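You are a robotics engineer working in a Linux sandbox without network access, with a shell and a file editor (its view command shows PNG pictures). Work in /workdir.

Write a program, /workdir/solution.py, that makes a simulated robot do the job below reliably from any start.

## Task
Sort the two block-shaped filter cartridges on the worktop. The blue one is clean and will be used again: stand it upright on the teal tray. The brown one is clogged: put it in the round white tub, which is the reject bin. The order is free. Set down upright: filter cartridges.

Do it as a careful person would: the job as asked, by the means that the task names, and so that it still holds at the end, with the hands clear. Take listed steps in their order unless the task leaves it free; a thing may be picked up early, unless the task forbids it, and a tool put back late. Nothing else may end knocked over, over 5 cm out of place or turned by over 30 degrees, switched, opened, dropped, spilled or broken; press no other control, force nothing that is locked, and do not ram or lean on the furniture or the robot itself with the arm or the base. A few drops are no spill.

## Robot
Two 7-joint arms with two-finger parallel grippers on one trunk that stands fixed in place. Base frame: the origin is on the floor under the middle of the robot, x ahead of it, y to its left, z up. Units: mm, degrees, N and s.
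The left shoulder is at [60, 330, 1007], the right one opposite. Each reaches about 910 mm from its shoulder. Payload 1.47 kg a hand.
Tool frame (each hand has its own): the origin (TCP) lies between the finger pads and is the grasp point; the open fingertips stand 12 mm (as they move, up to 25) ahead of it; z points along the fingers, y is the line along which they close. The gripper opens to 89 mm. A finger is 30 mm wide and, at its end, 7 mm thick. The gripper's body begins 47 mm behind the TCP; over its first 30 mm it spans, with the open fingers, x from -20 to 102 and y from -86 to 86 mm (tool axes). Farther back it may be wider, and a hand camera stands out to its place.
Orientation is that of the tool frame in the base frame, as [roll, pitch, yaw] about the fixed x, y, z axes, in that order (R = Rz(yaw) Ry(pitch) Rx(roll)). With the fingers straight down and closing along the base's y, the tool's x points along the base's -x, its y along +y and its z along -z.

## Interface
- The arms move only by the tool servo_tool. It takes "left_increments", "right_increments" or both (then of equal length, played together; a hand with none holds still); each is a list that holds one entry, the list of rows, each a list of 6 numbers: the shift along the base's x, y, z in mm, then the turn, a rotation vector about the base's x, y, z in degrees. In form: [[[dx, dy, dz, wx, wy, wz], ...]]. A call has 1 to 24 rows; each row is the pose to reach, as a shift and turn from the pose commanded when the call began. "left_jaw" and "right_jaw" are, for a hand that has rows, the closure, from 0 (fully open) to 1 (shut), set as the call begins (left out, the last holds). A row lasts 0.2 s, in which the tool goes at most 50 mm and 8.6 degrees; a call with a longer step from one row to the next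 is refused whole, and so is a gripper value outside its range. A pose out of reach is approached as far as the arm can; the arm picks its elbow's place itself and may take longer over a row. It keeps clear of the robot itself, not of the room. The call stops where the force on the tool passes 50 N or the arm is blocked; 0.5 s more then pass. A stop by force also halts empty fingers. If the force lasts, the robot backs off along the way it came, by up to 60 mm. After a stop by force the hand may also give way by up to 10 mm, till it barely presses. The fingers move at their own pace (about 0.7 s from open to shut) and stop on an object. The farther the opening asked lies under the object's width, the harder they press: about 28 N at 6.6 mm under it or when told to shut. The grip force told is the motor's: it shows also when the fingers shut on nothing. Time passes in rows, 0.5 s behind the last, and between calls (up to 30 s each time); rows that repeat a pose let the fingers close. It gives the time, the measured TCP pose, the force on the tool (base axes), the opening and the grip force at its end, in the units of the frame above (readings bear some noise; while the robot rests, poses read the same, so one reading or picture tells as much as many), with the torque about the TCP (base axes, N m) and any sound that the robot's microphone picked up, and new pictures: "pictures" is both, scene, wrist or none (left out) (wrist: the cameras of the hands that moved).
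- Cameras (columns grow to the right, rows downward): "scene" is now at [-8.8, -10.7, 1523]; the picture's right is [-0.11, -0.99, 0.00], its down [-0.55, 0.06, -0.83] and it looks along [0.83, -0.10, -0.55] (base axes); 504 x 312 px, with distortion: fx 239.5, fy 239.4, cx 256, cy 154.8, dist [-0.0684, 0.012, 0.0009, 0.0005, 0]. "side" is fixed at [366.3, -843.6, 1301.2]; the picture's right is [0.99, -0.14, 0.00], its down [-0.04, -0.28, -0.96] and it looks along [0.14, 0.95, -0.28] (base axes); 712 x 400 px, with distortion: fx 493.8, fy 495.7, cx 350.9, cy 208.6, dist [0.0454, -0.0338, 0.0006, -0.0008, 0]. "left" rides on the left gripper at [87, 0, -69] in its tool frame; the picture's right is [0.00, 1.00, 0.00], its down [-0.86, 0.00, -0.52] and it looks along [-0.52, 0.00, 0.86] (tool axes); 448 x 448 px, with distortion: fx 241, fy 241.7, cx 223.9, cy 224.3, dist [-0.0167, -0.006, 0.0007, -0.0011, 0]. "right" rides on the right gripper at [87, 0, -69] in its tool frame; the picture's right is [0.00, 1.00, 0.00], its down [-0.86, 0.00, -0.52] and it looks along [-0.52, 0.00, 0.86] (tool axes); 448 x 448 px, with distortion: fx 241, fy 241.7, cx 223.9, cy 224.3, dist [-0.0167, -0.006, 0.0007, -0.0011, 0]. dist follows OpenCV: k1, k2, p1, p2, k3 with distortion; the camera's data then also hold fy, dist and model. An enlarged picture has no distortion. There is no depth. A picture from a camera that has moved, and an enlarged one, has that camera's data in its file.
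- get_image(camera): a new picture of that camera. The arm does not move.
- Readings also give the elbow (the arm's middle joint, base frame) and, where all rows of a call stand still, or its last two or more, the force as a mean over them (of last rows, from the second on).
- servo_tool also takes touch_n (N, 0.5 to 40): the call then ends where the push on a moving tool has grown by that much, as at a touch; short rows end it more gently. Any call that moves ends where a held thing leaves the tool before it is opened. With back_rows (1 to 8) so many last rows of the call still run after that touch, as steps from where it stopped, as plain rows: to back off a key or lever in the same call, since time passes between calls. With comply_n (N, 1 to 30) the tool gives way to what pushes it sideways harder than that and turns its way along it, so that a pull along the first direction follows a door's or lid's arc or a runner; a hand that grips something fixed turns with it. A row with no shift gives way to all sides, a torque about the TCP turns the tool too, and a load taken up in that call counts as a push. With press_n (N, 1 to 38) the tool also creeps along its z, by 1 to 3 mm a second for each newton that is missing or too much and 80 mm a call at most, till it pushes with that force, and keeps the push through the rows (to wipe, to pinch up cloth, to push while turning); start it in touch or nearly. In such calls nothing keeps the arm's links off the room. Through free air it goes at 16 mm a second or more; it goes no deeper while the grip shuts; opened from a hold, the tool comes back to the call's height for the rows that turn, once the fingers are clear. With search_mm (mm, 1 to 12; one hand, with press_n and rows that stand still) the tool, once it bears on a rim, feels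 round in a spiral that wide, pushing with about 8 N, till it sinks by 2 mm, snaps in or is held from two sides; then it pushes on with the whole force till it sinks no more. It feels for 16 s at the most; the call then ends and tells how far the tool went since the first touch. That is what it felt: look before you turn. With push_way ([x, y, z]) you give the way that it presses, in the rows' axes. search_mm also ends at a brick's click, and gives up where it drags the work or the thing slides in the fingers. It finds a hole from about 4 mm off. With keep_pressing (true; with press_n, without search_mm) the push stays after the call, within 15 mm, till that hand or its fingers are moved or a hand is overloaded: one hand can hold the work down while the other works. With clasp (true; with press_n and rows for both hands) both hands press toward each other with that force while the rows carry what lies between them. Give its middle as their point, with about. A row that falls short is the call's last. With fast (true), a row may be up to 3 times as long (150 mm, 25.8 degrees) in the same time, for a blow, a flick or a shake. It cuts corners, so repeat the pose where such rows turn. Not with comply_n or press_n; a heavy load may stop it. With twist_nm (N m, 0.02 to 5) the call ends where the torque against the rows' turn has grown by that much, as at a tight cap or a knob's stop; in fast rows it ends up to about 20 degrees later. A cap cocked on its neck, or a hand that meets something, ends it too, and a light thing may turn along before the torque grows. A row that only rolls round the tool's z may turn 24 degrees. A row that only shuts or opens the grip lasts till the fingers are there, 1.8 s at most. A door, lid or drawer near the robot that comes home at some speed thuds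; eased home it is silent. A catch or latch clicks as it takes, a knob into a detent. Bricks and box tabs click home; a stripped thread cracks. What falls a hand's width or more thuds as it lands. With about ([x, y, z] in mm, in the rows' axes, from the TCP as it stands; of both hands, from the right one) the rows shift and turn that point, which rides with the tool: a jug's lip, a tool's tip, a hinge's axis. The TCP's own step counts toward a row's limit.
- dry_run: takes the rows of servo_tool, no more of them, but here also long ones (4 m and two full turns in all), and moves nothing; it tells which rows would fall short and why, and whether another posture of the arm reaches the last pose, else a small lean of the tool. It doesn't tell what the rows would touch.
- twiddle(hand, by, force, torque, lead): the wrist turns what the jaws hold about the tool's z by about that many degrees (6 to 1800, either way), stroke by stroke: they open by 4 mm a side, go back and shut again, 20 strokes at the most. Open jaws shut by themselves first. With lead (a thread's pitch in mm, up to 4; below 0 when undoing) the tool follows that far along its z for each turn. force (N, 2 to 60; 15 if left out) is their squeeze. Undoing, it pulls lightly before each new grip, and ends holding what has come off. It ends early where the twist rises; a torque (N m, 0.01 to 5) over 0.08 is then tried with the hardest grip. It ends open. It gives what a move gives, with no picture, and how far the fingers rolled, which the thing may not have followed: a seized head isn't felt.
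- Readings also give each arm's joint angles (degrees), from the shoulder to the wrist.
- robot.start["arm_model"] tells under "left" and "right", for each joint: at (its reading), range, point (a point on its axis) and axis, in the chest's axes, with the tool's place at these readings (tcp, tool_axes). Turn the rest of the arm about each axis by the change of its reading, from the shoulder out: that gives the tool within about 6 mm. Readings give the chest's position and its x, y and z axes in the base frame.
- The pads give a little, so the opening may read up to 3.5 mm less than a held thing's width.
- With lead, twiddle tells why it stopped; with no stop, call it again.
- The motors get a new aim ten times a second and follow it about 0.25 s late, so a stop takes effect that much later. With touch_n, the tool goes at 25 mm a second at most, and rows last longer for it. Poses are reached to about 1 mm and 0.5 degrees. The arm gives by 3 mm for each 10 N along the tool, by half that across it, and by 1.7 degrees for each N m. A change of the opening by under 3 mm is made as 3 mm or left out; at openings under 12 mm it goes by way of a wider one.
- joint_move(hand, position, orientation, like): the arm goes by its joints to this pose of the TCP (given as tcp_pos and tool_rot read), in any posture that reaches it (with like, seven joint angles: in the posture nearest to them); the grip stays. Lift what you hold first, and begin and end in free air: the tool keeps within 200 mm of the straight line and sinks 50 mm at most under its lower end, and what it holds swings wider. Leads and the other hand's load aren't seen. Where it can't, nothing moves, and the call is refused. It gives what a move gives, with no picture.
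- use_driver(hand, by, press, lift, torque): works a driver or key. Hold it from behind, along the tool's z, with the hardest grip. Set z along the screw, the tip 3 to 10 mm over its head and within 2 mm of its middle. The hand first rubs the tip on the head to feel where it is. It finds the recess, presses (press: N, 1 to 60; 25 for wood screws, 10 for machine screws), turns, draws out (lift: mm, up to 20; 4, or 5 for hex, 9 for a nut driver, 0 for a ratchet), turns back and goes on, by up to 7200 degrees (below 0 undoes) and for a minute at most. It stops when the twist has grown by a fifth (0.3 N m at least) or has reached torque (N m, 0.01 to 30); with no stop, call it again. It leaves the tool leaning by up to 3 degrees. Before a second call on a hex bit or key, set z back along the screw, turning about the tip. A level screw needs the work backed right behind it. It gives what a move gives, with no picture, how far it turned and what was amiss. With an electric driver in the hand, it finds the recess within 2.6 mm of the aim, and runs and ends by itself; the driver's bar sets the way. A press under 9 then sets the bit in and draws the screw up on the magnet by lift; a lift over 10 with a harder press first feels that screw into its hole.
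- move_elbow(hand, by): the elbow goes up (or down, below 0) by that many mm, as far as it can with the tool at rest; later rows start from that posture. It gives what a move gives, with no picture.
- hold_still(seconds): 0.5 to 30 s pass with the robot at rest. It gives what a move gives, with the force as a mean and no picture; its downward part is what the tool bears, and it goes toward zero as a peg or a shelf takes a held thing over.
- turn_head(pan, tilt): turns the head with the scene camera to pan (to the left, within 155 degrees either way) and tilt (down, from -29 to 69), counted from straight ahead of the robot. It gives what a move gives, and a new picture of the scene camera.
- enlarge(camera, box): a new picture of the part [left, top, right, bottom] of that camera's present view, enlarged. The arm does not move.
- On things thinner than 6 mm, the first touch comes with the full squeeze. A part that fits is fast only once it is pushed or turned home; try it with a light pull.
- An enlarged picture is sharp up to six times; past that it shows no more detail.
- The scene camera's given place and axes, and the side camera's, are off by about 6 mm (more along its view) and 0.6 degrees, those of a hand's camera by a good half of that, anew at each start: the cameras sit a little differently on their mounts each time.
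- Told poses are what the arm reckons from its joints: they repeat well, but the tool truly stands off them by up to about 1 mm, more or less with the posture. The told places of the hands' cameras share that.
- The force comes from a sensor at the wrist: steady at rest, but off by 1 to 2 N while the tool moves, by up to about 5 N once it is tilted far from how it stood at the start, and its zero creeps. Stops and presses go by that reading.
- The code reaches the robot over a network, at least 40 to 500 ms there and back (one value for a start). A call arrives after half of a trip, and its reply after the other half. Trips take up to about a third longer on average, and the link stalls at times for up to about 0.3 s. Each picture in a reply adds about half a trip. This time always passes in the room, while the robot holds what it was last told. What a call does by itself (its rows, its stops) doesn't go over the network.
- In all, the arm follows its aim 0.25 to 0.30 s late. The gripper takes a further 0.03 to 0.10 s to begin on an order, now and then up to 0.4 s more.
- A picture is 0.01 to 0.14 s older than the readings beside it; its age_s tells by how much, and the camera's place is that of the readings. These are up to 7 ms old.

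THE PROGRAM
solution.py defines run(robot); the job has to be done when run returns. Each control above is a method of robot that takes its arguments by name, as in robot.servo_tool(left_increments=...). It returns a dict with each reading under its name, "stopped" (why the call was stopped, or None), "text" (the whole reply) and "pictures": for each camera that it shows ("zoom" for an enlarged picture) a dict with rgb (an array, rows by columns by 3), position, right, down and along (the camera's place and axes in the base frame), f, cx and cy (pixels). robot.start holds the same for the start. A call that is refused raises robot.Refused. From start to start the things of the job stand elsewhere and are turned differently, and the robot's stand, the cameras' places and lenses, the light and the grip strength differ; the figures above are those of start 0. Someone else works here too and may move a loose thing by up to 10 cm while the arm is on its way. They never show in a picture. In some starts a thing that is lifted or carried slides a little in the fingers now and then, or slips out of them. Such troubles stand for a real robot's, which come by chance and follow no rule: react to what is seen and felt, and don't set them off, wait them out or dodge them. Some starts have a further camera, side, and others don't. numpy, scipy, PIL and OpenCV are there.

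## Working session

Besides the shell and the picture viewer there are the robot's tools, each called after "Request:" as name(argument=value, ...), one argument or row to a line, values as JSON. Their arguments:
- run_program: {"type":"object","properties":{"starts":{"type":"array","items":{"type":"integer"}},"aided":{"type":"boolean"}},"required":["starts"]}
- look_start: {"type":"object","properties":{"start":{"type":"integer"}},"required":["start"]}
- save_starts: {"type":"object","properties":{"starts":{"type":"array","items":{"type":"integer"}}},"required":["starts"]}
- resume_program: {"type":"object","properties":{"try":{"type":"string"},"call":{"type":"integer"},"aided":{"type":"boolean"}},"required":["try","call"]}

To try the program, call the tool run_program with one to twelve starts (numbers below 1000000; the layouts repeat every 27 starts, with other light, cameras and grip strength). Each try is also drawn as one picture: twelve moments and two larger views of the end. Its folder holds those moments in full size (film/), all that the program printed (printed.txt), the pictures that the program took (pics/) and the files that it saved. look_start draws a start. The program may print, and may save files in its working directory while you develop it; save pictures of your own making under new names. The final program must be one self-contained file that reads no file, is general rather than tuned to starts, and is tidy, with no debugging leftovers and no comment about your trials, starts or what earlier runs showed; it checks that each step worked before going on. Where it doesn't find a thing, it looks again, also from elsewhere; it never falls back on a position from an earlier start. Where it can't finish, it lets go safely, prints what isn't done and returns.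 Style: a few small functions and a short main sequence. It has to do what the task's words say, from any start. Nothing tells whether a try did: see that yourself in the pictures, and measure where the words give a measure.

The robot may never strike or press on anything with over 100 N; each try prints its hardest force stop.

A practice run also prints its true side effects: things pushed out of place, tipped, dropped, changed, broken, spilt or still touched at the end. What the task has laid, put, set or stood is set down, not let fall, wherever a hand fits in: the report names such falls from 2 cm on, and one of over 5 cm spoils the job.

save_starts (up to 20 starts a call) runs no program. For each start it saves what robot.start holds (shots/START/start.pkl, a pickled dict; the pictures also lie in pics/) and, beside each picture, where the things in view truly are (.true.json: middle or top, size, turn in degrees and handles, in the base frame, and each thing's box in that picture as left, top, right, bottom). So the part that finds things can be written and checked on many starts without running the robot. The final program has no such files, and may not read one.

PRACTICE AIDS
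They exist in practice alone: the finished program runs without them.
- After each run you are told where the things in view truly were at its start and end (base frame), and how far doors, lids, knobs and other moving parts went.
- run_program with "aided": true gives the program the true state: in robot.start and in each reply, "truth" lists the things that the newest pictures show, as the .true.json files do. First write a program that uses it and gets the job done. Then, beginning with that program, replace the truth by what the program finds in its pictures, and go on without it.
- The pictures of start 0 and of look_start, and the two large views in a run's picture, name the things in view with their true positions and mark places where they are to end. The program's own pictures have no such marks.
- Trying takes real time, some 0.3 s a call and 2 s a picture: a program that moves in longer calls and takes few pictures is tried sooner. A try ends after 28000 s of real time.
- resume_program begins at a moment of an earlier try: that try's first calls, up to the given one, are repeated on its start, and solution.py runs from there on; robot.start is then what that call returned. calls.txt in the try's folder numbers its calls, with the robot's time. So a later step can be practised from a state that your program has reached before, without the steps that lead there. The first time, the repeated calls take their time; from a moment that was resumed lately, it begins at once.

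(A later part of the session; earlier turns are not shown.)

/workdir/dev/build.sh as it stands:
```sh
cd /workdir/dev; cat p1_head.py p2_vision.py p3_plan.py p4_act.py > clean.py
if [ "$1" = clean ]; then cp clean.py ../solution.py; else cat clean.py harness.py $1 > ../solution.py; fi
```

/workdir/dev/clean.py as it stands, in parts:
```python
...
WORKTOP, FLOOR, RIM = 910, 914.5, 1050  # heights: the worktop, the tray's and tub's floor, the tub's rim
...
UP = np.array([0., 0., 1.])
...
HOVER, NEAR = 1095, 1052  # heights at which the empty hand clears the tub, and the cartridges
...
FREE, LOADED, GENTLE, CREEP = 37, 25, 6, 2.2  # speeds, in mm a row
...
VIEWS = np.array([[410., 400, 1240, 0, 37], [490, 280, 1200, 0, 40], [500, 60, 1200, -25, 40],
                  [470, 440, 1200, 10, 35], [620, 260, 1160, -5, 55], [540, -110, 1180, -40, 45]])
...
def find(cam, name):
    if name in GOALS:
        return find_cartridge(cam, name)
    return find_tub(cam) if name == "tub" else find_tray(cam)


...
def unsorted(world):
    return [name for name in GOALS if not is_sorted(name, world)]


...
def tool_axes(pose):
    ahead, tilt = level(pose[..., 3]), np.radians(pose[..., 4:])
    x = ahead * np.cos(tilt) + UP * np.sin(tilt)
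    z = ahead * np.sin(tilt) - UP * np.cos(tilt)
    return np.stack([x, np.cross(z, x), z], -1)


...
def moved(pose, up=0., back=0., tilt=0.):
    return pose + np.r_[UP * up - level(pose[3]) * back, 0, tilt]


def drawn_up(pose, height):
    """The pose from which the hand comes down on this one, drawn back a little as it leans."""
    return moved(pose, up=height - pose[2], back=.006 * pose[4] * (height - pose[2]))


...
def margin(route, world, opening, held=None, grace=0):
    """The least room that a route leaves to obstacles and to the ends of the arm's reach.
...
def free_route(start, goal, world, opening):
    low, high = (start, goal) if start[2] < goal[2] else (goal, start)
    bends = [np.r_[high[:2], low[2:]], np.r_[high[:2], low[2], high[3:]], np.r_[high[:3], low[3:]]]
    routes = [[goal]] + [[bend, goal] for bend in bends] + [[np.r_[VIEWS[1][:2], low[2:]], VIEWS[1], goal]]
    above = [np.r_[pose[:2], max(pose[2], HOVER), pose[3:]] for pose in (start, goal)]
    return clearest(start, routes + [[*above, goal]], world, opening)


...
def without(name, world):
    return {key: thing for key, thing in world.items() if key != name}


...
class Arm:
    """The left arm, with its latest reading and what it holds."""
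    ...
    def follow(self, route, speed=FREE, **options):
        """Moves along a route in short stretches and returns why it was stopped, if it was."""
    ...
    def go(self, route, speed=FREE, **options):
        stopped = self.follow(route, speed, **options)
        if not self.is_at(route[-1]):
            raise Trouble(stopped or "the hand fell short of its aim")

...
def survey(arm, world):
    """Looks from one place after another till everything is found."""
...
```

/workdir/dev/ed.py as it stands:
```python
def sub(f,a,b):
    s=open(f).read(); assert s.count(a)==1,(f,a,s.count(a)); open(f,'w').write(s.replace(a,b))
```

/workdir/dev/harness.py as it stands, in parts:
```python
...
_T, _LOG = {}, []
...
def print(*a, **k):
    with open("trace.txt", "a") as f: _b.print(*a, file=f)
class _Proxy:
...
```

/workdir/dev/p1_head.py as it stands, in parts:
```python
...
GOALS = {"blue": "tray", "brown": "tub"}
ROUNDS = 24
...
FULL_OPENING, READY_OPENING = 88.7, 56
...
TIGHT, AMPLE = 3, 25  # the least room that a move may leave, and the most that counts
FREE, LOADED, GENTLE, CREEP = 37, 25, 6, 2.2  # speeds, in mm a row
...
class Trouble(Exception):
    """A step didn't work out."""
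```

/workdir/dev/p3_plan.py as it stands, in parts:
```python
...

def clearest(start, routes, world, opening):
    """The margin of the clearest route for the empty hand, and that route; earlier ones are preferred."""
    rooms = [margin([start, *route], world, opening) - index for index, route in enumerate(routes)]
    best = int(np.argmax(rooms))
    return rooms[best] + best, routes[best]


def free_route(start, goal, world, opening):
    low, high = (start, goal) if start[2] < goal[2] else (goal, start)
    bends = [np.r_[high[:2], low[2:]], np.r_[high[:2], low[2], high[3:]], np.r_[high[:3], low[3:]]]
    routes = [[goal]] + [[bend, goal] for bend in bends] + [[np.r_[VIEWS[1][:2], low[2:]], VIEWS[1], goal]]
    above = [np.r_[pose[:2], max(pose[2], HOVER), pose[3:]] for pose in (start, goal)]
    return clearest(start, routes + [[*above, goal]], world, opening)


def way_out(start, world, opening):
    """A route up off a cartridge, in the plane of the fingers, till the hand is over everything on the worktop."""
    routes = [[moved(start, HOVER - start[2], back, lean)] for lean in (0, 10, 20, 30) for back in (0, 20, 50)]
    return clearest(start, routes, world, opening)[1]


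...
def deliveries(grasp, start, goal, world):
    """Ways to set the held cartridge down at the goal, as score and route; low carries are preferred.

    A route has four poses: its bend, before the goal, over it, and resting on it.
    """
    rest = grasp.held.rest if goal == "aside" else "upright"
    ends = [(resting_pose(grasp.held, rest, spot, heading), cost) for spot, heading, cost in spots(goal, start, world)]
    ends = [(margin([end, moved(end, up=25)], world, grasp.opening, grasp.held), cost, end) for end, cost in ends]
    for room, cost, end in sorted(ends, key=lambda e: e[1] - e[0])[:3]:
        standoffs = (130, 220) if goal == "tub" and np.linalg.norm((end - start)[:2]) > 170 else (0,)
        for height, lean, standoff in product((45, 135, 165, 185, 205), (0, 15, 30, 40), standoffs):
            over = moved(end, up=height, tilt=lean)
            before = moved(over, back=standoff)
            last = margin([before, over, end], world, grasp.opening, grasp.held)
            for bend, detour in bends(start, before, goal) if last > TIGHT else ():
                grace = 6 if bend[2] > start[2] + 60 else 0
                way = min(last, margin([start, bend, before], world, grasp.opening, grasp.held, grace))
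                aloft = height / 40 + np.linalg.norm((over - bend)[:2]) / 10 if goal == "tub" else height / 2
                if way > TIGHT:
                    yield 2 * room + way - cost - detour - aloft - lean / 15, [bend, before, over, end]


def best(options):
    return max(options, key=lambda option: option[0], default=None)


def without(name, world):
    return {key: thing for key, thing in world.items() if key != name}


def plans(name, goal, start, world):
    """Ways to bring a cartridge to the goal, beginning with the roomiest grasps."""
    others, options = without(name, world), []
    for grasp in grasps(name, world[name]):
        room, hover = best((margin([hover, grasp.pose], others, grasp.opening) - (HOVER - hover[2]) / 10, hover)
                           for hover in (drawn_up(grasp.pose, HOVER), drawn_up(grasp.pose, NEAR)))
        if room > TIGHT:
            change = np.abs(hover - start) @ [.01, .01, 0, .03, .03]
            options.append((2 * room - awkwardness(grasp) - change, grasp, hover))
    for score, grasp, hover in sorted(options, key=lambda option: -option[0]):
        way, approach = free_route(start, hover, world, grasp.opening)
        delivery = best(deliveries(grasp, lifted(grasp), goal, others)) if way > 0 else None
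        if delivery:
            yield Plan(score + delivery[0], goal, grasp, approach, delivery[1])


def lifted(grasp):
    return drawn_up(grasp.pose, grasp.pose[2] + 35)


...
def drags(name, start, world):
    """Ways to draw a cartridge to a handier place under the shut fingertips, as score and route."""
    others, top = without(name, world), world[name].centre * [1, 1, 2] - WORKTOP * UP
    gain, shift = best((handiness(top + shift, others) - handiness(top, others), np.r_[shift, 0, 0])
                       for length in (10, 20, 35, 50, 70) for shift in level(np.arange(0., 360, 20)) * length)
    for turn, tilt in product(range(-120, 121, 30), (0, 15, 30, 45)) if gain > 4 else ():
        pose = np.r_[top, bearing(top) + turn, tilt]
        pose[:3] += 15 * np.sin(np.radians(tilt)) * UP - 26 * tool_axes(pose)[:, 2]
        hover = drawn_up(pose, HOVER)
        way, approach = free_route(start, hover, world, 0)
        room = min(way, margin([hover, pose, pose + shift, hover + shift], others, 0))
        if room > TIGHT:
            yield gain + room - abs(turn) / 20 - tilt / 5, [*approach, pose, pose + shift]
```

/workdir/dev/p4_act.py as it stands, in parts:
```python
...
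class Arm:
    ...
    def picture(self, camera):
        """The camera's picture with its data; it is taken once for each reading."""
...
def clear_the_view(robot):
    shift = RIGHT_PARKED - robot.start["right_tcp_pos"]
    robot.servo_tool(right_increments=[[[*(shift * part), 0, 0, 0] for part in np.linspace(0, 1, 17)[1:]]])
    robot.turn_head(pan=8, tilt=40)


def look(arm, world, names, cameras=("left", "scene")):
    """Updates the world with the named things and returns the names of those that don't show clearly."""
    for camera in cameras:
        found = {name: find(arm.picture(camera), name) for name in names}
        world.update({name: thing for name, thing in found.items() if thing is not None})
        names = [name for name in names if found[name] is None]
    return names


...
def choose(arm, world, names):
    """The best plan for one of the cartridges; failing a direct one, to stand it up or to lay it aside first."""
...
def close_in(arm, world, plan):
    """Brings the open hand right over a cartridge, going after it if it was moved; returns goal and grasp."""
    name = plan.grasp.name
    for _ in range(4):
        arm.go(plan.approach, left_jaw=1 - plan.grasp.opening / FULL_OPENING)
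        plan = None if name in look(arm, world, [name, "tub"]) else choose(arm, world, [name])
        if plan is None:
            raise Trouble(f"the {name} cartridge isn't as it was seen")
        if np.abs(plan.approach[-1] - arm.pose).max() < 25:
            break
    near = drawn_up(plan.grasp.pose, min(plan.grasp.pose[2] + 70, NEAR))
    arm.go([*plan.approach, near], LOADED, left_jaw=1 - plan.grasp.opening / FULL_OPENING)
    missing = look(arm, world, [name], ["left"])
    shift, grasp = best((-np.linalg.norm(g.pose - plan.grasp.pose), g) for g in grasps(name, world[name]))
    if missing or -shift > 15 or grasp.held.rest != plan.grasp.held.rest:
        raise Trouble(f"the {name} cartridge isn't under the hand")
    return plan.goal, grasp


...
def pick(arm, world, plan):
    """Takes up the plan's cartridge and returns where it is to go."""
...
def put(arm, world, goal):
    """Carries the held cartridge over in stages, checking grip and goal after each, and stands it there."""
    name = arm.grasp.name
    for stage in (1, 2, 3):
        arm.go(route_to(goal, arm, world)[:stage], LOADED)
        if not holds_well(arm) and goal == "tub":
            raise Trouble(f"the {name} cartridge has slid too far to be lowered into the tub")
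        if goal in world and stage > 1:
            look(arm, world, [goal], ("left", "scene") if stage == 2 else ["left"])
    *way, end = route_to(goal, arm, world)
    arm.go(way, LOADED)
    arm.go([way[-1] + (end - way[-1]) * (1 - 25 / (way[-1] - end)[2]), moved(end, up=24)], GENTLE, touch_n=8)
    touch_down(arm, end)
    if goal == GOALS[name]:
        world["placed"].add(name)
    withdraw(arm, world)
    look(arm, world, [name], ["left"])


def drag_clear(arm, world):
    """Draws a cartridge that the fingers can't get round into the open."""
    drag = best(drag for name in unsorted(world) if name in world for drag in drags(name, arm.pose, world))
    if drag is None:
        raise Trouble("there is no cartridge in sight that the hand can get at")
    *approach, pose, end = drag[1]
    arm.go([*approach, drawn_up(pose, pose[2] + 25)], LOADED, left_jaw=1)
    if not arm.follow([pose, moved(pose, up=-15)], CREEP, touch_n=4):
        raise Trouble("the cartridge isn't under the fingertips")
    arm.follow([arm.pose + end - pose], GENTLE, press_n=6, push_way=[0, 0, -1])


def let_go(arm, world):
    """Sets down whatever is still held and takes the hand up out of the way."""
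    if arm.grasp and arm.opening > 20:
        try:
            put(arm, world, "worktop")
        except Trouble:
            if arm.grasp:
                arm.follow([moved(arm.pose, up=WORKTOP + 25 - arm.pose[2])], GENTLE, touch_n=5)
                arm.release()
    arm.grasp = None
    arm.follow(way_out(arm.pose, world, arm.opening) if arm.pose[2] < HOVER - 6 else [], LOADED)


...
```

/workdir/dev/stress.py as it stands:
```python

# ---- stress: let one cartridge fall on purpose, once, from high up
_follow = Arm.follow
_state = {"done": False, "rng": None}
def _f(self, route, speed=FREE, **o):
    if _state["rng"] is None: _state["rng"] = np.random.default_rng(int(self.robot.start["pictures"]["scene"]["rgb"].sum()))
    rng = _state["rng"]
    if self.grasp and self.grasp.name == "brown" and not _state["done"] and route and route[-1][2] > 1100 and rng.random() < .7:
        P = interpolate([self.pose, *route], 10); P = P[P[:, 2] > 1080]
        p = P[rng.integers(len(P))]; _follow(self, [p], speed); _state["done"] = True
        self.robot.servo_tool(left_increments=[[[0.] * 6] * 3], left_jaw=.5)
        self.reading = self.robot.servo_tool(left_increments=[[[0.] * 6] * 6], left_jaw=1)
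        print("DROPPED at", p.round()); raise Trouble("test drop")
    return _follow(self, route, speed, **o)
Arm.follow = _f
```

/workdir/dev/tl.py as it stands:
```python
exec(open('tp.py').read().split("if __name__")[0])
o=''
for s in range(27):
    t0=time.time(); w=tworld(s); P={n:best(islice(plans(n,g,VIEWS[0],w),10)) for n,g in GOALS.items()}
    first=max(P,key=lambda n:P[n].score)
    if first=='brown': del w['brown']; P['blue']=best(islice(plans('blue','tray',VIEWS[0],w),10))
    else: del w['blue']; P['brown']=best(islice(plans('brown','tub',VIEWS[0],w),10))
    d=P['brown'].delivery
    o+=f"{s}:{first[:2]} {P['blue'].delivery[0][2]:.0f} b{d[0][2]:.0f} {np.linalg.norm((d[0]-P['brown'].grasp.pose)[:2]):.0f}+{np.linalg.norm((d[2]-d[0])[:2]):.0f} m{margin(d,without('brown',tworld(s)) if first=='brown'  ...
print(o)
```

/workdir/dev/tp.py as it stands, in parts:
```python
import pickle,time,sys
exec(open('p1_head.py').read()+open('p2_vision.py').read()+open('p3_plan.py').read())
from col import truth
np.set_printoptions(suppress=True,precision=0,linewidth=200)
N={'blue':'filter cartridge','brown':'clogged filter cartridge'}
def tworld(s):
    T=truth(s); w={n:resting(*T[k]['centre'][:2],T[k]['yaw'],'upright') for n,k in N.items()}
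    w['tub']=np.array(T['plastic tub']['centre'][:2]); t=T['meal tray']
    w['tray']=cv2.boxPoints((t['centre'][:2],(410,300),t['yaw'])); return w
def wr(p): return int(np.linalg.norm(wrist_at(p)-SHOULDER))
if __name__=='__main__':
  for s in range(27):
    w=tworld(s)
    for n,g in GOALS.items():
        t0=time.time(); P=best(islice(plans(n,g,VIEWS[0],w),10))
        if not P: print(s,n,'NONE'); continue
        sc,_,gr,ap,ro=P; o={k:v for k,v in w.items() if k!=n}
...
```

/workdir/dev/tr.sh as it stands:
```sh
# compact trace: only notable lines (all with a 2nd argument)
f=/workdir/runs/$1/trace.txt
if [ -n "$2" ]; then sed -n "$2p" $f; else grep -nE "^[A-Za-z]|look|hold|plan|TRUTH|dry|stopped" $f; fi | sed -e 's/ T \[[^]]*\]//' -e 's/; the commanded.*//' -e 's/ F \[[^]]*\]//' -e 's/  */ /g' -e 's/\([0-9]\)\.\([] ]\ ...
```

View /workdir/runs/012_start23/film.png

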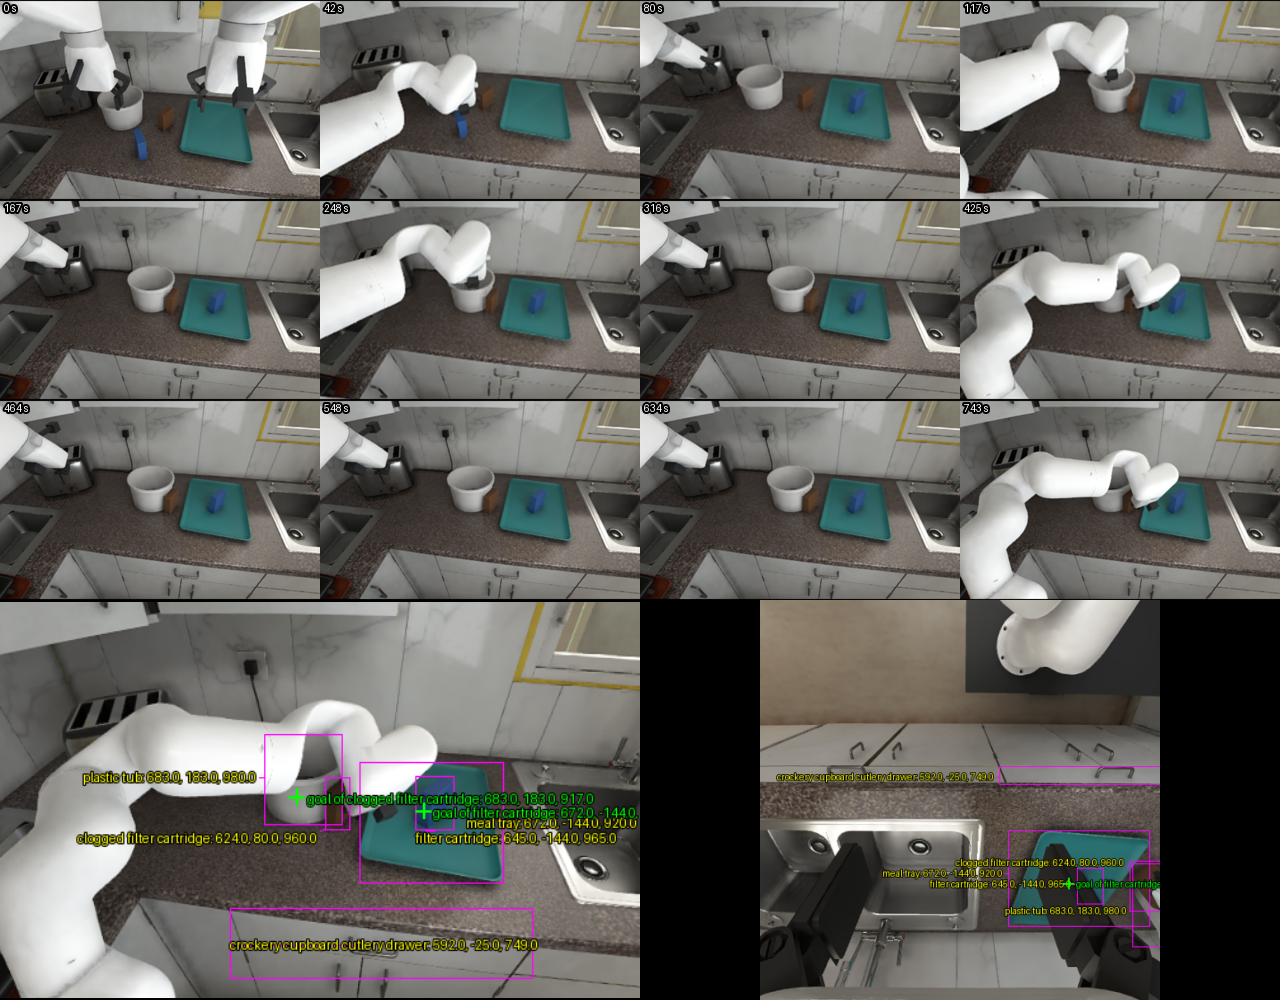

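```bash
cd /workdir; sed -n 45,55p runs/012_start23/trace.txt | cut -c1-200; sh dev/tr.sh 012_start23 79,92 | cut -c1-170; cd dev; cat > d1.py <<'EOF'
exec(open('tp.py').read().split("if __name__")[0])
w=tworld(23); del w['blue']; g=np.array([640,111,987,-27,25.])
for h in (HOVER,NEAR):
    hv=drawn_up(g,h); print(h, margin([hv,g],without('brown',w),56), free_route(VIEWS[0],hv,w,56))
EOF
python3 d1.py
```

```text
  80.2 servo [ 410  400 1240] J [-19 -45   0 124  12  66 -20] E [-100  276 1252] F [-0.9, 0.6, -0.1] T [-0.09, -0.11, -0.04] o 56.0 0.1 
   look  tub [-1.  1.] tray [ 13. -19.] blue upright [ 15. -19.  -5.] -2 brown upright [2. 5. 0.] 3
   plan brown->tub 40 [640. 111. 987. -27.  25.] 1 [ 635.  113. 1176.  -27.   55.] [ 691.  336. 1176.    1.   55.] 1.8s
  87.1 servo [ 490  296 1172] J [-13 -33  12 125  15  55 -16] E [ -51  293 1281] F [-0.8, 0.8, 0.3] T [-0.09, -0.06, -0.06] o 56.0 0.0 
  89.0 servo [ 571  193 1103] J [-10 -12  22 117  11  47 -13] E [  51  309 1304] F [-0.4, 0.5, -0.5] T [-0.08, -0.09, -0.02] o 56.0 0.1 
      TRUTH tub ([691.0, 274.0, 980.0], -93.0, 0)
  90.4 servo [ 630  114 1056] J [ -5   8  27 103  -2  45  -6] E [ 148  314 1291] F [-0.2, 0.3, 4.4] T [0.04, 0.05, 0.0] o 58.4 0.4 
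      TRUTH brown ([642.0, 99.0, 961.0], 150.0, 5)
      TRUTH tub ([724.0, 194.0, 1001.0], -97.0, 15)
      TRUTH brown ([641.0, 98.0, 962.0], 150.0, 7)
      TRUTH tub ([722.0, 193.0, 1003.0], -97.0, 16)
 126.2 servo [ 617 42 1033] J [ 9 25 36 84 -46 73 88] E [ 215 274 1255] o 0.0 22.8 stopped in row 18 (left hand): the force on the tool changed by as much as was asked
 129.4 servo [ 551 18 1002] J [ 10 18 38 97 -44 69 96] E [ 182 275 1273] o 0.0 22.2 
 131.1 servo [ 551 19 1095] J [ 12 16 38 85 -40 80 89] E [ 171 273 1277] o 0.0 22.2 
 133.0 servo [ 504 146 1144] J [ 1 -17 27 113 -19 63 57] E [ 17 307 1301] o 0.0 22.0 
 134.7 servo [ 457 273 1190] J [ 6 -37 6 126 -11 59 26] E [ -76 339 1271] o 0.0 22.5 
 136.4 servo [ 410 400 1241] J [ 10 -48 -14 124 -9 66 -2] E [-116 374 1243] o 0.0 22.5 
 look tub [0 3] tray [ 13 -18] blue up [ 14 -19 -5] -2 brown up [ 4 -17 0] -2
 plan NONE ['brown']
 140.7 move_ [ 411 400 1241] J [ 0 -46 -9 124 -2 65 -8] E [-114 338 1248] o 0.0 22.1 
 142.8 servo [ 477 279 1192] J [ -6 -35 13 124 -4 57 20] E [ -63 306 1277] o 0.0 22.3 
 145.0 servo [ 542 158 1143] J [-13 -14 38 110 -18 60 54] E [ 40 292 1302] o 0.0 22.2 
 147.2 servo [ 609 38 1095] J [ 6 26 45 74 -48 84 86] E [ 217 275 1254] o 0.0 22.3 
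 148.6 servo [ 613 40 1066] J [ 3 26 47 80 -49 79 88] E [ 219 283 1254] o 0.0 22.5 
 149.9 move_ [ 612 40 1066] J [ 10 23 36 81 -44 76 86] E [ 207 273 1259] o 0.0 22.4 
1095 0.46746112960420305 (np.float64(3.0918803463044924), [array([ 626.,  118., 1095.,  -27.,   25.])])
1052 23.547359796397814 (np.float64(15.520239561352128), [array([ 631.,  115., 1052.,  -27.,   25.])])
```

```bash
cd /workdir; cat > dev/mv.py <<'EOF'
import glob,re,sys
for f in sorted(glob.glob('/workdir/runs/*/trace.txt')):
    if f.split('/')[3][:3]<sys.argv[1]: continue
    L=open(f).read().splitlines(); last=''; since=99; prev={}; out=[]
    for i,l in enumerate(L):
        if re.match(r'  [\d.]+ (servo|move_)',l): last=l; since+=1
        if 'left the tool' in l or 'DROPPED' in l or 'stopped' in l: since=0
        m=re.match(r' +TRUTH (\w+) \(\[(.*?)\], (.*?), (.*?)\)',l)
        if m and since>3 and ' o 8' not in last[-20:] or (m and m[1] in('tub','tray') and since>3):
            out.append(f"{m[1]} {m[2].replace('.0','')} t{m[4]} @{last.split(' J ')[0].strip()} o{last.split(' o ')[-1][:4]}")
    if out: print(f.split('/')[3],len(out),' | '.join(out[:2]))
EOF
python3 dev/mv.py 008 | cut -c1-230
```

```text
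009_start24 6 brown 675, 287, 975 t165 @231.8 servo [ 627  286 1039] o56.1 | tub 705, 256, 1002 t15 @231.8 servo [ 627  286 1039] o56.1
012_start20 1 brown 490, 198, 960 t0 @50.0 servo [ 476  186 1157] o43.9
012_start23 10 tub 691, 274, 980 t0 @89.0 servo [ 571  193 1103] o56.0 | brown 642, 99, 961 t5 @90.4 servo [ 630  114 1056] o58.4
012_start26 1 brown 492, 77, 960 t0 @48.4 servo [ 497   71 1118] o44.1
012_start27 2 brown 595, 194, 927 t90 @103.3 servo [ 615  335 1172] o44.0 | tub 782, 337, 980 t0 @103.3 servo [ 615  335 1172] o44.0
012_start32 2 brown 582, 365, 927 t90 @133.2 servo [ 519  372 1107] o44.1 | tub 733, 291, 980 t0 @133.2 servo [ 519  372 1107] o44.1
012_start39 2 brown 81, 222, 782 t90 @53.4 servo [ 490  246 1175] o44.0 | tub 663, 215, 980 t0 @53.4 servo [ 490  246 1175] o44.0
```

```bash
cd /workdir; sh dev/tr.sh 012_start32 | grep -A6 "^[0-9]*:DROPPED" | cut -c1-150; grep -n " 13[3-9]\.\| 14[0-5]\." runs/012_start32/calls.txt; cat > dev/tdrag.py <<'EOF'

def run(robot):
    robot = _Proxy(robot); arm, world = Arm(robot), {"placed": set()}
    for force, tilt, shift in ((6, 0, (-40, 0)), (6, 30, (-40, 0)), (12, 0, (0, -40)), (3, 30, (0, -40)), (6, 30, (0, -40))):
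        survey(arm, world); top = world["brown"].centre * [1, 1, 2] - WORKTOP * UP
        pose = np.r_[top, -10, tilt]; pose[:3] += 15 * np.sin(np.radians(tilt)) * UP - 26 * tool_axes(pose)[:, 2]
        arm.go([drawn_up(pose, HOVER), drawn_up(pose, pose[2] + 25)], left_jaw=1)
        print("TEST", force, tilt, shift, pose.round(), _T["brown"], arm.follow([pose, moved(pose, up=-15)], CREEP, touch_n=4))
        r = arm.follow([arm.pose + np.r_[shift, 0, 0, 0]], GENTLE, press_n=force, push_way=[0, 0, -1])
        print("DONE", r, arm.pose.round(), arm.reading["left_ft_force"])
    survey(arm, world); print("END", _T["brown"])
EOF
cd dev; sh build.sh tdrag.py
```

```text
76:DROPPED at [ 519 372 1108 74 15]
77:Starting over: test drop.
82: look tub [-5 3] tray [10 -2] blue up [13 -4 -5] -2 brown flat [-2 3 0] -64
83: plan brown->worktop 63 [560 378 936 -26 45] 1 [ 551 382 1027 -26 45] [ 474 402 1027 10 -45] 1.7s
87: look brown flat [-0 1 0] -64 tub [-3 3]
88: plan brown->worktop 65 [562 375 936 -25 45] 1 [ 508 401 1027 -25 45] [ 472 395 1027 -35 -45] 1.7s
91: look brown flat [ 0 -1 0] -64
77:77 133.2 s servo_tool
78:78 135.7 s servo_tool
79:79 137.5 s servo_tool
80:80 139.2 s servo_tool
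81:81 140.9 s servo_tool
82:82 142.0 s servo_tool
83:83 142.4 s get_image
84:84 144.2 s get_image
```

Request:
resume_program(
  try="012_start32",
  call=82,
  aided=true,
)

```text
start 32: the program ran to its end; ended at 240 s after 52 calls; force stops 0; side effects: white tub was pushed out of place; picture: runs/013_start32/film.png
truly, at the start (base frame, mm): filter cartridge middle [393.0, 361.0, 960.0], turned -56.0 degrees; meal tray middle [622.0, -134.0, 920.0], turned 19.0 degrees; clogged filter cartridge middle [521.0, 380.0, 960.0], turned 73.0 degrees; plastic tub middle [721.0, 298.0, 980.0], turned 58.0 degrees
truly, at the end (base frame, mm): filter cartridge middle [624.0, -133.0, 965.0], turned 141.0 degrees; meal tray middle [622.0, -134.0, 920.0], turned 19.0 degrees; clogged filter cartridge middle [533.0, 293.0, 927.0], turned 84.0 degrees; plastic tub middle [701.0, 329.0, 980.0], turned 95.0 degrees; two-handled beaker middle [651.0, 616.0, 1416.0], turned -45.0 degrees
truly, parts that move: coffee maker power switch turns from 0 (shut) to 50 (open) degrees: -0 at the start, -0 to -0 on the way, -0 at the end; toaster browning dial turns from 0 (shut) to 250 (open) degrees: 100 at the start, 100 to 100 on the way, 100 at the end; crockery cupboard cutlery drawer slides from 0 (shut) to 440 (open) mm: 0 at the start, 0 to 0 on the way, 0 at the end; toaster cancel button slides from 0 (shut) to 2 (open) mm: -0 at the start, -0 to -0 on the way, -0 at the end; toaster lever slides from 0 (shut) to 76 (open) mm: -0 at the start, -0 to -0 on the way, -0 at the end
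```

```bash
cd /workdir; d=$(ls -d runs/013*); grep -E "^(TEST|DONE|END)" $d/trace.txt | cut -c1-130; cat $d/printed.txt | tail -3
```

```text
TEST 6 0 (-40, 0) [580. 372. 970. -10.   0.] ([582.0, 365.0, 927.0], 64.0, 90) stopped in row 12 (left hand): the force on the too
DONE None [541. 372. 973. -10.   1.] [1.2, 0.4, 4.3]
TEST 6 30 (-40, 0) [556. 376. 974. -10.  30.] ([572.0, 367.0, 927.0], 67.0, 90) stopped in row 15 (left hand): the force on the to
DONE None [517. 376. 973. -10.  31.] [2.6, 1.1, 6.2]
TEST 12 0 (0, -40) [531. 373. 970. -10.   0.] ([532.0, 367.0, 927.0], 66.0, 90) stopped in row 9 (left hand): the force on the too
DONE None [531. 334. 968. -10.   0.] [0.1, 2.5, 6.6]
TEST 3 30 (0, -40) [517. 373. 974. -10.  30.] ([531.0, 365.0, 927.0], 66.0, 90) stopped in row 15 (left hand): the force on the to
DONE None [516. 333. 973. -10.  30.] [0.8, 1.3, 3.1]
TEST 6 30 (0, -40) [518. 340. 974. -10.  30.] ([532.0, 331.0, 927.0], 79.0, 90) stopped in row 16 (left hand): the force on the to
DONE None [520. 301. 972. -10.  30.] [-0.4, 2.2, 5.9]
END ([533.0, 293.0, 927.0], 84.0, 90)
```

```bash
cd /workdir/dev; python3 - <<'EOF'
from ed import sub
sub('p3_plan.py','''        room, hover = best((margin([hover, grasp.pose], others, grasp.opening) - (HOVER - hover[2]) / 10, hover)
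                           for hover in (drawn_up(grasp.pose, HOVER), drawn_up(grasp.pose, NEAR)))
        if room > TIGHT:
''','''        hovers = [[drawn_up(moved(grasp.pose, tilt=lean), HOVER), poised(grasp), grasp.pose] for lean in (0, 12, 25)]
        room, (hover, _, _) = clearest([], hovers, others, grasp.opening)
        if room > TIGHT:
''')
sub('p3_plan.py','''def clearest(start, routes, world, opening):
    """The margin of the clearest route for the empty hand, and that route; earlier ones are preferred."""
    rooms = [margin([start, *route], world, opening) - index for index, route in enumerate(routes)]
    best = int(np.argmax(rooms))
    return rooms[best] + best, routes[best]
''','''def best(options):
    return max(options, key=lambda option: option[0], default=None)


def clearest(routes, world, opening):
    """The margin of the clearest route for the empty hand, and that route; earlier ones are preferred."""
    rooms = [margin(route, world, opening) for route in routes]
    index = np.argmax(rooms - np.arange(len(rooms)))
    return rooms[index], routes[index]
''')
sub('p3_plan.py','''def best(options):
    return max(options, key=lambda option: option[0], default=None)


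def without''','''def without''')
sub('p3_plan.py','clearest([], hovers,','clearest(hovers,')
sub('p3_plan.py','''    routes = [[goal]] + [[bend, goal] for bend in bends] + [[np.r_[VIEWS[1][:2], low[2:]], VIEWS[1], goal]]
    above = [np.r_[pose[:2], max(pose[2], HOVER), pose[3:]] for pose in (start, goal)]
    return clearest(start, routes + [[*above, goal]], world, opening)
''','''    detours = [[]] + [[bend] for bend in bends] + [[np.r_[VIEWS[1][:2], low[2:]], VIEWS[1]]]
    return clearest([[start, *detour, goal] for detour in detours], world, opening)
''')
sub('p3_plan.py','''    routes = [[moved(start, HOVER - start[2], back, lean)] for lean in (0, 10, 20, 30) for back in (0, 20, 50)]
    return clearest(start, routes, world, opening)[1]
''','''    routes = [[start, moved(start, HOVER - start[2], back, lean)] for lean in (0, 10, 20, 30) for back in (0, 20, 50)]
    return clearest(routes, world, opening)[1]
''')
sub('p3_plan.py','''def lifted(grasp):''','''def poised(grasp):
    return drawn_up(grasp.pose, min(grasp.pose[2] + 70, NEAR))


def lifted(grasp):''')
sub('p3_plan.py','''            over = moved(end, up=height, tilt=lean)
            before = moved(over, back=standoff)
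''','''            over = moved(end, up=height, tilt=lean)
            before = moved(over, back=standoff, tilt=-lean * plumb)
''')
sub('p3_plan.py','''        standoffs = (130, 220) if goal == "tub" and np.linalg.norm((end - start)[:2]) > 170 else (0,)
        for height, lean, standoff in product((45, 135, 165, 185, 205), (0, 15, 30, 40), standoffs):
''','''        far = goal == "tub" and np.linalg.norm((end - start)[:2]) > 170
        heights = (165, 185, 205) if far else (45, 135, 165, 185)
        standoffs = [(130, False), (220, False), (200, True), (250, True)] if far else [(0, False)]
        for height, lean, (standoff, plumb) in product(heights, (0, 15, 30, 40), standoffs):
''')
sub('p3_plan.py','''                    yield 2 * room + way - cost - detour - aloft - lean / 15, [bend, before, over, end]''',
'''                    yield 2 * room + way - cost - detour - aloft - (before - end)[4] / 4, [bend, before, over, end]''')
sub('p3_plan.py','''product(range(-120, 121, 30), (0, 15, 30, 45)) if gain''','''product(range(-120, 121, 30), (20, 30, 45)) if gain''')
sub('p3_plan.py','''- abs(turn) / 20 - tilt / 5, [''','''- abs(turn) / 20 - abs(tilt - 30) / 5, [''')
sub('p4_act.py','''    near = drawn_up(plan.grasp.pose, min(plan.grasp.pose[2] + 70, NEAR))
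    arm.go([*plan.approach, near], LOADED, left_jaw=1 - plan.grasp.opening / FULL_OPENING)
''','''    arm.go([*plan.approach, poised(plan.grasp)], 2 * GENTLE, touch_n=10, left_jaw=1 - plan.grasp.opening / FULL_OPENING)
''')
sub('p4_act.py','''        found = {name: find(arm.picture(camera), name) for name in names}
''','''        found = {name: find(arm.picture(camera), name) for name in names}
        if camera == "scene" and found.get("tub") is not None and np.linalg.norm(found["tub"] - world.get("tub", 0)) < 25:
            found["tub"] = world["tub"]  # it hasn't moved, and the hand camera tells its place better
''')
sub('p4_act.py','''        if goal in world and stage > 1:
            look(arm, world, [goal], ("left", "scene") if stage == 2 else ["left"])
''','''        if goal in world:
            look(arm, world, [goal])
''')
s=open('p4_act.py').read()
a=s.index('def drag_clear'); b=s.index('def let_go')
s=s[:a]+'''def choose_drag(arm, world):
    drag = best(drag for name in unsorted(world) if name in world for drag in drags(name, arm.pose, world))
    if drag is None:
        raise Stuck("there is no cartridge in sight that the hand can get at")
    return drag[1]


def drag_clear(arm, world):
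    """Draws a cartridge that the fingers can't get round into the open."""
    arm.go(choose_drag(arm, world)[:-2], left_jaw=1 - READY_OPENING / FULL_OPENING)
    look(arm, world, [*unsorted(world), "tub"], ["left"])
    *approach, pose, end = choose_drag(arm, world)
    arm.go([*approach, drawn_up(pose, pose[2] + 25)], 2 * GENTLE, touch_n=10, left_jaw=1)
    if not arm.follow([pose, moved(pose, up=-15)], CREEP, touch_n=4):
        raise Trouble("the cartridge isn't under the fingertips")
    arm.follow([arm.pose + end - pose], GENTLE, press_n=6, push_way=[0, 0, -1])


'''+s[b:]
a=s.index('def run(robot)')
s=s[:a]+'''def take_a_step(arm, world):
    plan = choose(arm, world, unsorted(world))
    if plan:
        put(arm, world, pick(arm, world, plan))
    else:
        drag_clear(arm, world)


def run(robot):
    arm, world, stuck = Arm(robot), {"placed": set()}, 0
    clear_the_view(robot)
    for _ in range(ROUNDS):
        try:
            survey(arm, world)
            if not unsorted(world) or stuck == 3:
                break
            take_a_step(arm, world)
        except (Trouble, robot.Refused) as trouble:
            print(f"Starting over: {trouble}.")
            stuck += isinstance(trouble, Stuck)
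            let_go(arm, world)
    for name in unsorted(world):
        print(f"Not done: the {name} cartridge wasn't seen standing upright at its place, the {GOALS[name]}.")
'''
open('p4_act.py','w').write(s)
sub('p1_head.py','''    """A step didn't work out."""
''','''    """A step didn't work out."""


class Stuck(Trouble):
    """There is no step to take."""
''')
sub('tl.py',"b{d[0][2]:.0f} ","b{d[0][2]:.0f} L{(d[1]-d[3])[4]:.0f} ")
EOF
time OMP_NUM_THREADS=1 python3 tl.py
```

```text
0:bl 1036 b1030 L0 91+250 m9| 1:br 1036 b1030 L0 102+200 m9| 2:br 1036 b1030 L0 158+250 m9| 3:bl 1036 b1030 L0 71+200 m9| 4:bl 1036 b1030 L0 220+200 m9| 5:bl 1036 b1030 L0 69+200 m9| 6:br 1036 b1156 L0 5+272 m9| 7:br 1036 b1030 L0 113+200 m9| 8:br 1036 b1030 L0 110+200 m9| 9:br 1036 b1030 L0 264+200 m11| 10:br 1028 b1176 L0 53+253 m25| 11:bl 1036 b1030 L0 263+200 m9| 12:br 1036 b1030 L0 175+200 m16| 13:br 1036 b1030 L0 73+250 m9| 14:bl 1036 b1030 L0 121+200 m19| 15:bl 1044 b1030 L0 202+200 m9| 16:bl 1036 b1030 L30 49+220 m9| 17:bl 1036 b1030 L0 116+200 m11| 18:br 1036 b1030 L0 156+200 m9| 19:br 1036 b1030 L0 149+250 m9| 20:br 1036 b1156 L0 3+261 m9| 21:bl 1036 b1030 L40 187+220 m16| 22:bl 1036 b1030 L30 131+220 m10| 23:bl 1036 b1030 L0 300+250 m15| 24:bl 1036 b1038 L30 219+220 m8| 25:bl 1036 b1030 L30 356+220 m6| 26:br 1036 b1030 L0 166+200 m13| 
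real	2m5.255s
user	2m4.699s
sys	0m0.089s
```

```bash
cd /workdir/dev; sed -i 's/rng.random() < .7/rng.random() < .8/' stress.py; sh build.sh stress.py; python3 -c "import clean"
```

```text
(no output)
```

Request:
run_program(
  starts=[23,1,39,40,43,45,48,52],
  aided=true,
)

```text
start 23: the program ran to its end; ended at 201 s after 112 calls; force stops 0; side effects: none; picture: runs/014_start23/film.png
truly, at the start (base frame, mm): filter cartridge middle [464.0, 187.0, 960.0], turned 28.0 degrees; meal tray middle [672.0, -144.0, 920.0], turned -6.0 degrees; clogged filter cartridge middle [644.0, 103.0, 960.0], turned 150.0 degrees; plastic tub middle [679.0, 335.0, 980.0], turned -93.0 degrees
truly, at the end (base frame, mm): filter cartridge middle [644.0, -142.0, 965.0], turned -38.0 degrees; meal tray middle [672.0, -144.0, 920.0], turned -6.0 degrees; clogged filter cartridge middle [684.0, 336.0, 964.0], turned -180.0 degrees; plastic tub middle [679.0, 335.0, 980.0], turned -93.0 degrees; coffee maker lid middle [92.0, 668.0, 1152.0], turned to -0.0 degrees (shut 0.0, open 88.0); mug middle [290.0, 808.0, 1399.0], turned 68.0 degrees; coffee maker power switch middle [127.0, 554.0, 926.0], turned to -0.0 degrees (shut 0.0, open 50.0)
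truly, parts that move: coffee maker lid turns from 0 (shut) to 88 (open) degrees: -0 at the start, -0 to -0 on the way, -0 at the end; coffee maker power switch turns from 0 (shut) to 50 (open) degrees: -0 at the start, -0 to -0 on the way, -0 at the end; toaster browning dial turns from 0 (shut) to 250 (open) degrees: 100 at the start, 100 to 100 on the way, 100 at the end; crockery cupboard cutlery drawer slides from 0 (shut) to 440 (open) mm: 0 at the start, 0 to 0 on the way, 0 at the end; toaster cancel button slides from 0 (shut) to 2 (open) mm: -0 at the start, -0 to -0 on the way, -0 at the end; toaster lever slides from 0 (shut) to 76 (open) mm: -0 at the start, -0 to -0 on the way, -0 at the end

start 1: the program ran to its end; ended at 156 s after 111 calls; force stops 0; side effects: filter cartridge tipped; spent cartridge was dropped, not set down; clogged filter cartridge was let fall 14 cm into its place; picture: runs/014_start1/film.png
truly, at the start (base frame, mm): filter cartridge middle [475.0, 478.0, 960.0], turned 57.0 degrees; meal tray middle [661.0, -27.0, 920.0], turned 26.0 degrees; clogged filter cartridge middle [507.0, 303.0, 960.0], turned -39.0 degrees; plastic tub middle [700.0, 440.0, 980.0], turned -6.0 degrees
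truly, at the end (base frame, mm): 
truly, parts that move: toaster browning dial turns from 0 (shut) to 250 (open) degrees: 100 at the start, 100 to 100 on the way, 100 at the end; crockery cupboard cutlery drawer slides from 0 (shut) to 440 (open) mm: 0 at the start, 0 to 0 on the way, 0 at the end; toaster lever slides from 0 (shut) to 76 (open) mm: -0 at the start, -0 to -0 on the way, -0 at the end; toaster cancel button slides from 0 (shut) to 2 (open) mm: -0 at the start, -0 to -0 on the way, -0 at the end; coffee maker power switch turns from 0 (shut) to 50 (open) degrees: -0 at the start, -0 to -0 on the way, -0 at the end

start 39: the program ran to its end; ended at 309 s after 190 calls; force stops 0; side effects: none; picture: runs/014_start39/film.png
truly, at the start (base frame, mm): filter cartridge middle [462.0, 348.0, 960.0], turned -18.0 degrees; meal tray middle [524.0, -259.0, 920.0], turned -174.0 degrees; clogged filter cartridge middle [400.0, 90.0, 960.0], turned -24.0 degrees; plastic tub middle [659.0, 215.0, 980.0], turned 20.0 degrees
truly, at the end (base frame, mm): filter cartridge middle [481.0, -232.0, 965.0], turned -53.0 degrees; meal tray middle [524.0, -259.0, 920.0], turned -174.0 degrees; clogged filter cartridge middle [486.0, 471.0, 960.0], turned 65.0 degrees; plastic tub middle [659.0, 215.0, 980.0], turned 20.0 degrees; coffee maker power switch middle [127.0, 554.0, 926.0], turned to -0.0 degrees (shut 0.0, open 50.0); coffee carafe middle [112.0, 634.0, 1003.0], turned 0.0 degrees; toaster lever middle [760.0, 712.0, 1033.0], slid to -0.0 (shut 0.0, open 76.0); coffee maker lid middle [92.0, 668.0, 1152.0], turned to -0.0 degrees (shut 0.0, open 88.0); toaster middle [776.0, 721.0, 1005.0], turned -62.0 degrees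; coffee maker middle [92.0, 669.0, 1030.0], turned 0.0 degrees
truly, parts that move: coffee maker lid turns from 0 (shut) to 88 (open) degrees: -0 at the start, -0 to -0 on the way, -0 at the end; coffee maker power switch turns from 0 (shut) to 50 (open) degrees: -0 at the start, -0 to -0 on the way, -0 at the end; crockery cupboard cutlery drawer slides from 0 (shut) to 440 (open) mm: 0 at the start, 0 to 0 on the way, 0 at the end; toaster browning dial turns from 0 (shut) to 250 (open) degrees: 100 at the start, 100 to 100 on the way, 100 at the end; toaster cancel button slides from 0 (shut) to 2 (open) mm: -0 at the start, -0 to -0 on the way, -0 at the end; toaster lever slides from 0 (shut) to 76 (open) mm: -0 at the start, -0 to -0 on the way, -0 at the end

start 40: the program ran to its end; ended at 258 s after 163 calls; force stops 0; side effects: none; picture: runs/014_start40/film.png
truly, at the start (base frame, mm): filter cartridge middle [499.0, 482.0, 960.0], turned -128.0 degrees; meal tray middle [602.0, -187.0, 920.0], turned -6.0 degrees; clogged filter cartridge middle [512.0, 231.0, 960.0], turned 157.0 degrees; plastic tub middle [780.0, 279.0, 980.0], turned -90.0 degrees
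truly, at the end (base frame, mm): filter cartridge middle [541.0, -156.0, 965.0], turned 135.0 degrees; meal tray middle [602.0, -187.0, 920.0], turned -6.0 degrees; clogged filter cartridge middle [826.0, 271.0, 964.0], turned 176.0 degrees; plastic tub middle [805.0, 275.0, 980.0], turned -89.0 degrees; coffee maker lid middle [142.0, 718.0, 1152.0], turned to -0.0 degrees (shut 0.0, open 88.0); coffee maker power switch middle [177.0, 604.0, 926.0], turned to -0.0 degrees (shut 0.0, open 50.0)
truly, parts that move: coffee maker lid turns from 0 (shut) to 88 (open) degrees: -0 at the start, -0 to -0 on the way, -0 at the end; coffee maker power switch turns from 0 (shut) to 50 (open) degrees: -0 at the start, -0 to -0 on the way, -0 at the end; crockery cupboard cutlery drawer slides from 0 (shut) to 440 (open) mm: 0 at the start, 0 to 0 on the way, 0 at the end; toaster browning dial turns from 0 (shut) to 250 (open) degrees: 100 at the start, 100 to 100 on the way, 100 at the end; toaster cancel button slides from 0 (shut) to 2 (open) mm: -0 at the start, -0 to -0 on the way, -0 at the end; toaster lever slides from 0 (shut) to 76 (open) mm: -0 at the start, -0 to -0 on the way, -0 at the end

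start 43: the program ran to its end; ended at 354 s after 215 calls; force stops 0; side effects: none; picture: runs/014_start43/film.png
truly, at the start (base frame, mm): filter cartridge middle [459.0, 183.0, 960.0], turned 112.0 degrees; meal tray middle [672.0, -151.0, 920.0], turned 171.0 degrees; clogged filter cartridge middle [648.0, 209.0, 960.0], turned -119.0 degrees; plastic tub middle [828.0, 217.0, 980.0], turned 100.0 degrees
truly, at the end (base frame, mm): filter cartridge middle [642.0, -121.0, 965.0], turned 142.0 degrees; meal tray middle [672.0, -151.0, 920.0], turned 171.0 degrees; clogged filter cartridge middle [855.0, 210.0, 964.0], turned 171.0 degrees; plastic tub middle [833.0, 214.0, 980.0], turned 99.0 degrees; coffee maker lid middle [92.0, 668.0, 1152.0], turned to -0.0 degrees (shut 0.0, open 88.0); coffee maker power switch middle [127.0, 554.0, 926.0], turned to -0.0 degrees (shut 0.0, open 50.0); toaster browning dial middle [666.0, 628.0, 948.0], turned to 100.0 degrees (shut 0.0, open 250.0)
truly, parts that move: coffee maker lid turns from 0 (shut) to 88 (open) degrees: -0 at the start, -0 to -0 on the way, -0 at the end; coffee maker power switch turns from 0 (shut) to 50 (open) degrees: -0 at the start, -0 to -0 on the way, -0 at the end; toaster browning dial turns from 0 (shut) to 250 (open) degrees: 100 at the start, 100 to 100 on the way, 100 at the end; crockery cupboard cutlery drawer slides from 0 (shut) to 440 (open) mm: 0 at the start, 0 to 0 on the way, 0 at the end; toaster cancel button slides from 0 (shut) to 2 (open) mm: -0 at the start, -0 to -0 on the way, -0 at the end; toaster lever slides from 0 (shut) to 76 (open) mm: -0 at the start, -0 to -0 on the way, -0 at the end

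start 45: the program ran to its end; ended at 267 s after 177 calls; force stops 0; side effects: none; picture: runs/014_start45/film.png
truly, at the start (base frame, mm): filter cartridge middle [405.0, 450.0, 960.0], turned 42.0 degrees; meal tray middle [522.0, -224.0, 922.0], turned 83.0 degrees; clogged filter cartridge middle [443.0, 87.0, 960.0], turned 141.0 degrees; plastic tub middle [699.0, 187.0, 980.0], turned -164.0 degrees
truly, at the end (base frame, mm): filter cartridge middle [491.0, -142.0, 966.0], turned -48.0 degrees; meal tray middle [522.0, -224.0, 922.0], turned 83.0 degrees; clogged filter cartridge middle [695.0, 188.0, 964.0], turned 167.0 degrees; plastic tub middle [699.0, 187.0, 980.0], turned -164.0 degrees; two-handled beaker middle [651.0, 566.0, 1416.0], turned -45.0 degrees; coffee maker lid middle [92.0, 668.0, 1152.0], turned to -0.0 degrees (shut 0.0, open 88.0); mug middle [290.0, 808.0, 1399.0], turned 68.0 degrees; coffee maker power switch middle [127.0, 554.0, 926.0], turned to -0.0 degrees (shut 0.0, open 50.0)
truly, parts that move: coffee maker lid turns from 0 (shut) to 88 (open) degrees: -0 at the start, -0 to -0 on the way, -0 at the end; coffee maker power switch turns from 0 (shut) to 50 (open) degrees: -0 at the start, -0 to -0 on the way, -0 at the end; crockery cupboard cutlery drawer slides from 0 (shut) to 440 (open) mm: 0 at the start, 0 to 0 on the way, 0 at the end; toaster browning dial turns from 0 (shut) to 250 (open) degrees: 100 at the start, 100 to 100 on the way, 100 at the end; toaster cancel button slides from 0 (shut) to 2 (open) mm: -0 at the start, -0 to -0 on the way, -0 at the end; toaster lever slides from 0 (shut) to 76 (open) mm: -0 at the start, -0 to -0 on the way, -0 at the end

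start 48: the program ran to its end; ended at 332 s after 231 calls; force stops 0; side effects: none; picture: runs/014_start48/film.png
truly, at the start (base frame, mm): filter cartridge middle [573.0, 448.0, 960.0], turned -63.0 degrees; meal tray middle [649.0, -247.0, 922.0], turned -96.0 degrees; clogged filter cartridge middle [460.0, 71.0, 960.0], turned 104.0 degrees; plastic tub middle [796.0, 166.0, 980.0], turned 9.0 degrees
truly, at the end (base frame, mm): filter cartridge middle [648.0, -253.0, 967.0], turned -44.0 degrees; meal tray middle [649.0, -247.0, 922.0], turned -96.0 degrees; clogged filter cartridge middle [806.0, 162.0, 964.0], turned 167.0 degrees; plastic tub middle [796.0, 166.0, 980.0], turned 9.0 degrees; two-handled beaker middle [705.0, 621.0, 1416.0], turned -45.0 degrees; coffee maker power switch middle [127.0, 554.0, 926.0], turned to -0.0 degrees (shut 0.0, open 50.0)
truly, parts that move: coffee maker power switch turns from 0 (shut) to 50 (open) degrees: -0 at the start, -0 to -0 on the way, -0 at the end; toaster browning dial turns from 0 (shut) to 250 (open) degrees: 100 at the start, 100 to 100 on the way, 100 at the end; toaster cancel button slides from 0 (shut) to 2 (open) mm: -0 at the start, -0 to -0 on the way, -0 at the end; toaster lever slides from 0 (shut) to 76 (open) mm: -0 at the start, -0 to -0 on the way, -0 at the end; crockery cupboard cutlery drawer slides from 0 (shut) to 440 (open) mm: 0 at the start, 0 to 0 on the way, 0 at the end; coffee maker lid turns from 0 (shut) to 88 (open) degrees: -0 at the start, -0 to -0 on the way, -0 at the end

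start 52: the program ran to its end; ended at 241 s after 166 calls; force stops 0; side effects: none; picture: runs/014_start52/film.png
truly, at the start (base frame, mm): filter cartridge middle [664.0, 313.0, 960.0], turned -19.0 degrees; meal tray middle [739.0, -147.0, 920.0], turned -2.0 degrees; clogged filter cartridge middle [449.0, -59.0, 960.0], turned -166.0 degrees; plastic tub middle [848.0, 190.0, 980.0], turned 0.0 degrees
truly, at the end (base frame, mm): filter cartridge middle [726.0, -145.0, 965.0], turned -35.0 degrees; meal tray middle [739.0, -147.0, 920.0], turned -2.0 degrees; clogged filter cartridge middle [877.0, 184.0, 964.0], turned 170.0 degrees; plastic tub middle [849.0, 189.0, 980.0], turned 0.0 degrees; coffee maker lid middle [92.0, 668.0, 1152.0], turned to -0.0 degrees (shut 0.0, open 88.0); mug middle [290.0, 808.0, 1399.0], turned 68.0 degrees; coffee maker power switch middle [127.0, 554.0, 926.0], turned to -0.0 degrees (shut 0.0, open 50.0)
truly, parts that move: coffee maker lid turns from 0 (shut) to 88 (open) degrees: -0 at the start, -0 to -0 on the way, -0 at the end; coffee maker power switch turns from 0 (shut) to 50 (open) degrees: -0 at the start, -0 to -0 on the way, -0 at the end; toaster browning dial turns from 0 (shut) to 250 (open) degrees: 100 at the start, 100 to 100 on the way, 100 at the end; toaster cancel button slides from 0 (shut) to 2 (open) mm: -0 at the start, -0 to -0 on the way, -0 at the end; toaster lever slides from 0 (shut) to 76 (open) mm: -0 at the start, -0 to -0 on the way, -0 at the end; crockery cupboard cutlery drawer slides from 0 (shut) to 440 (open) mm: 0 at the start, 0 to 0 on the way, 0 at the end
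```

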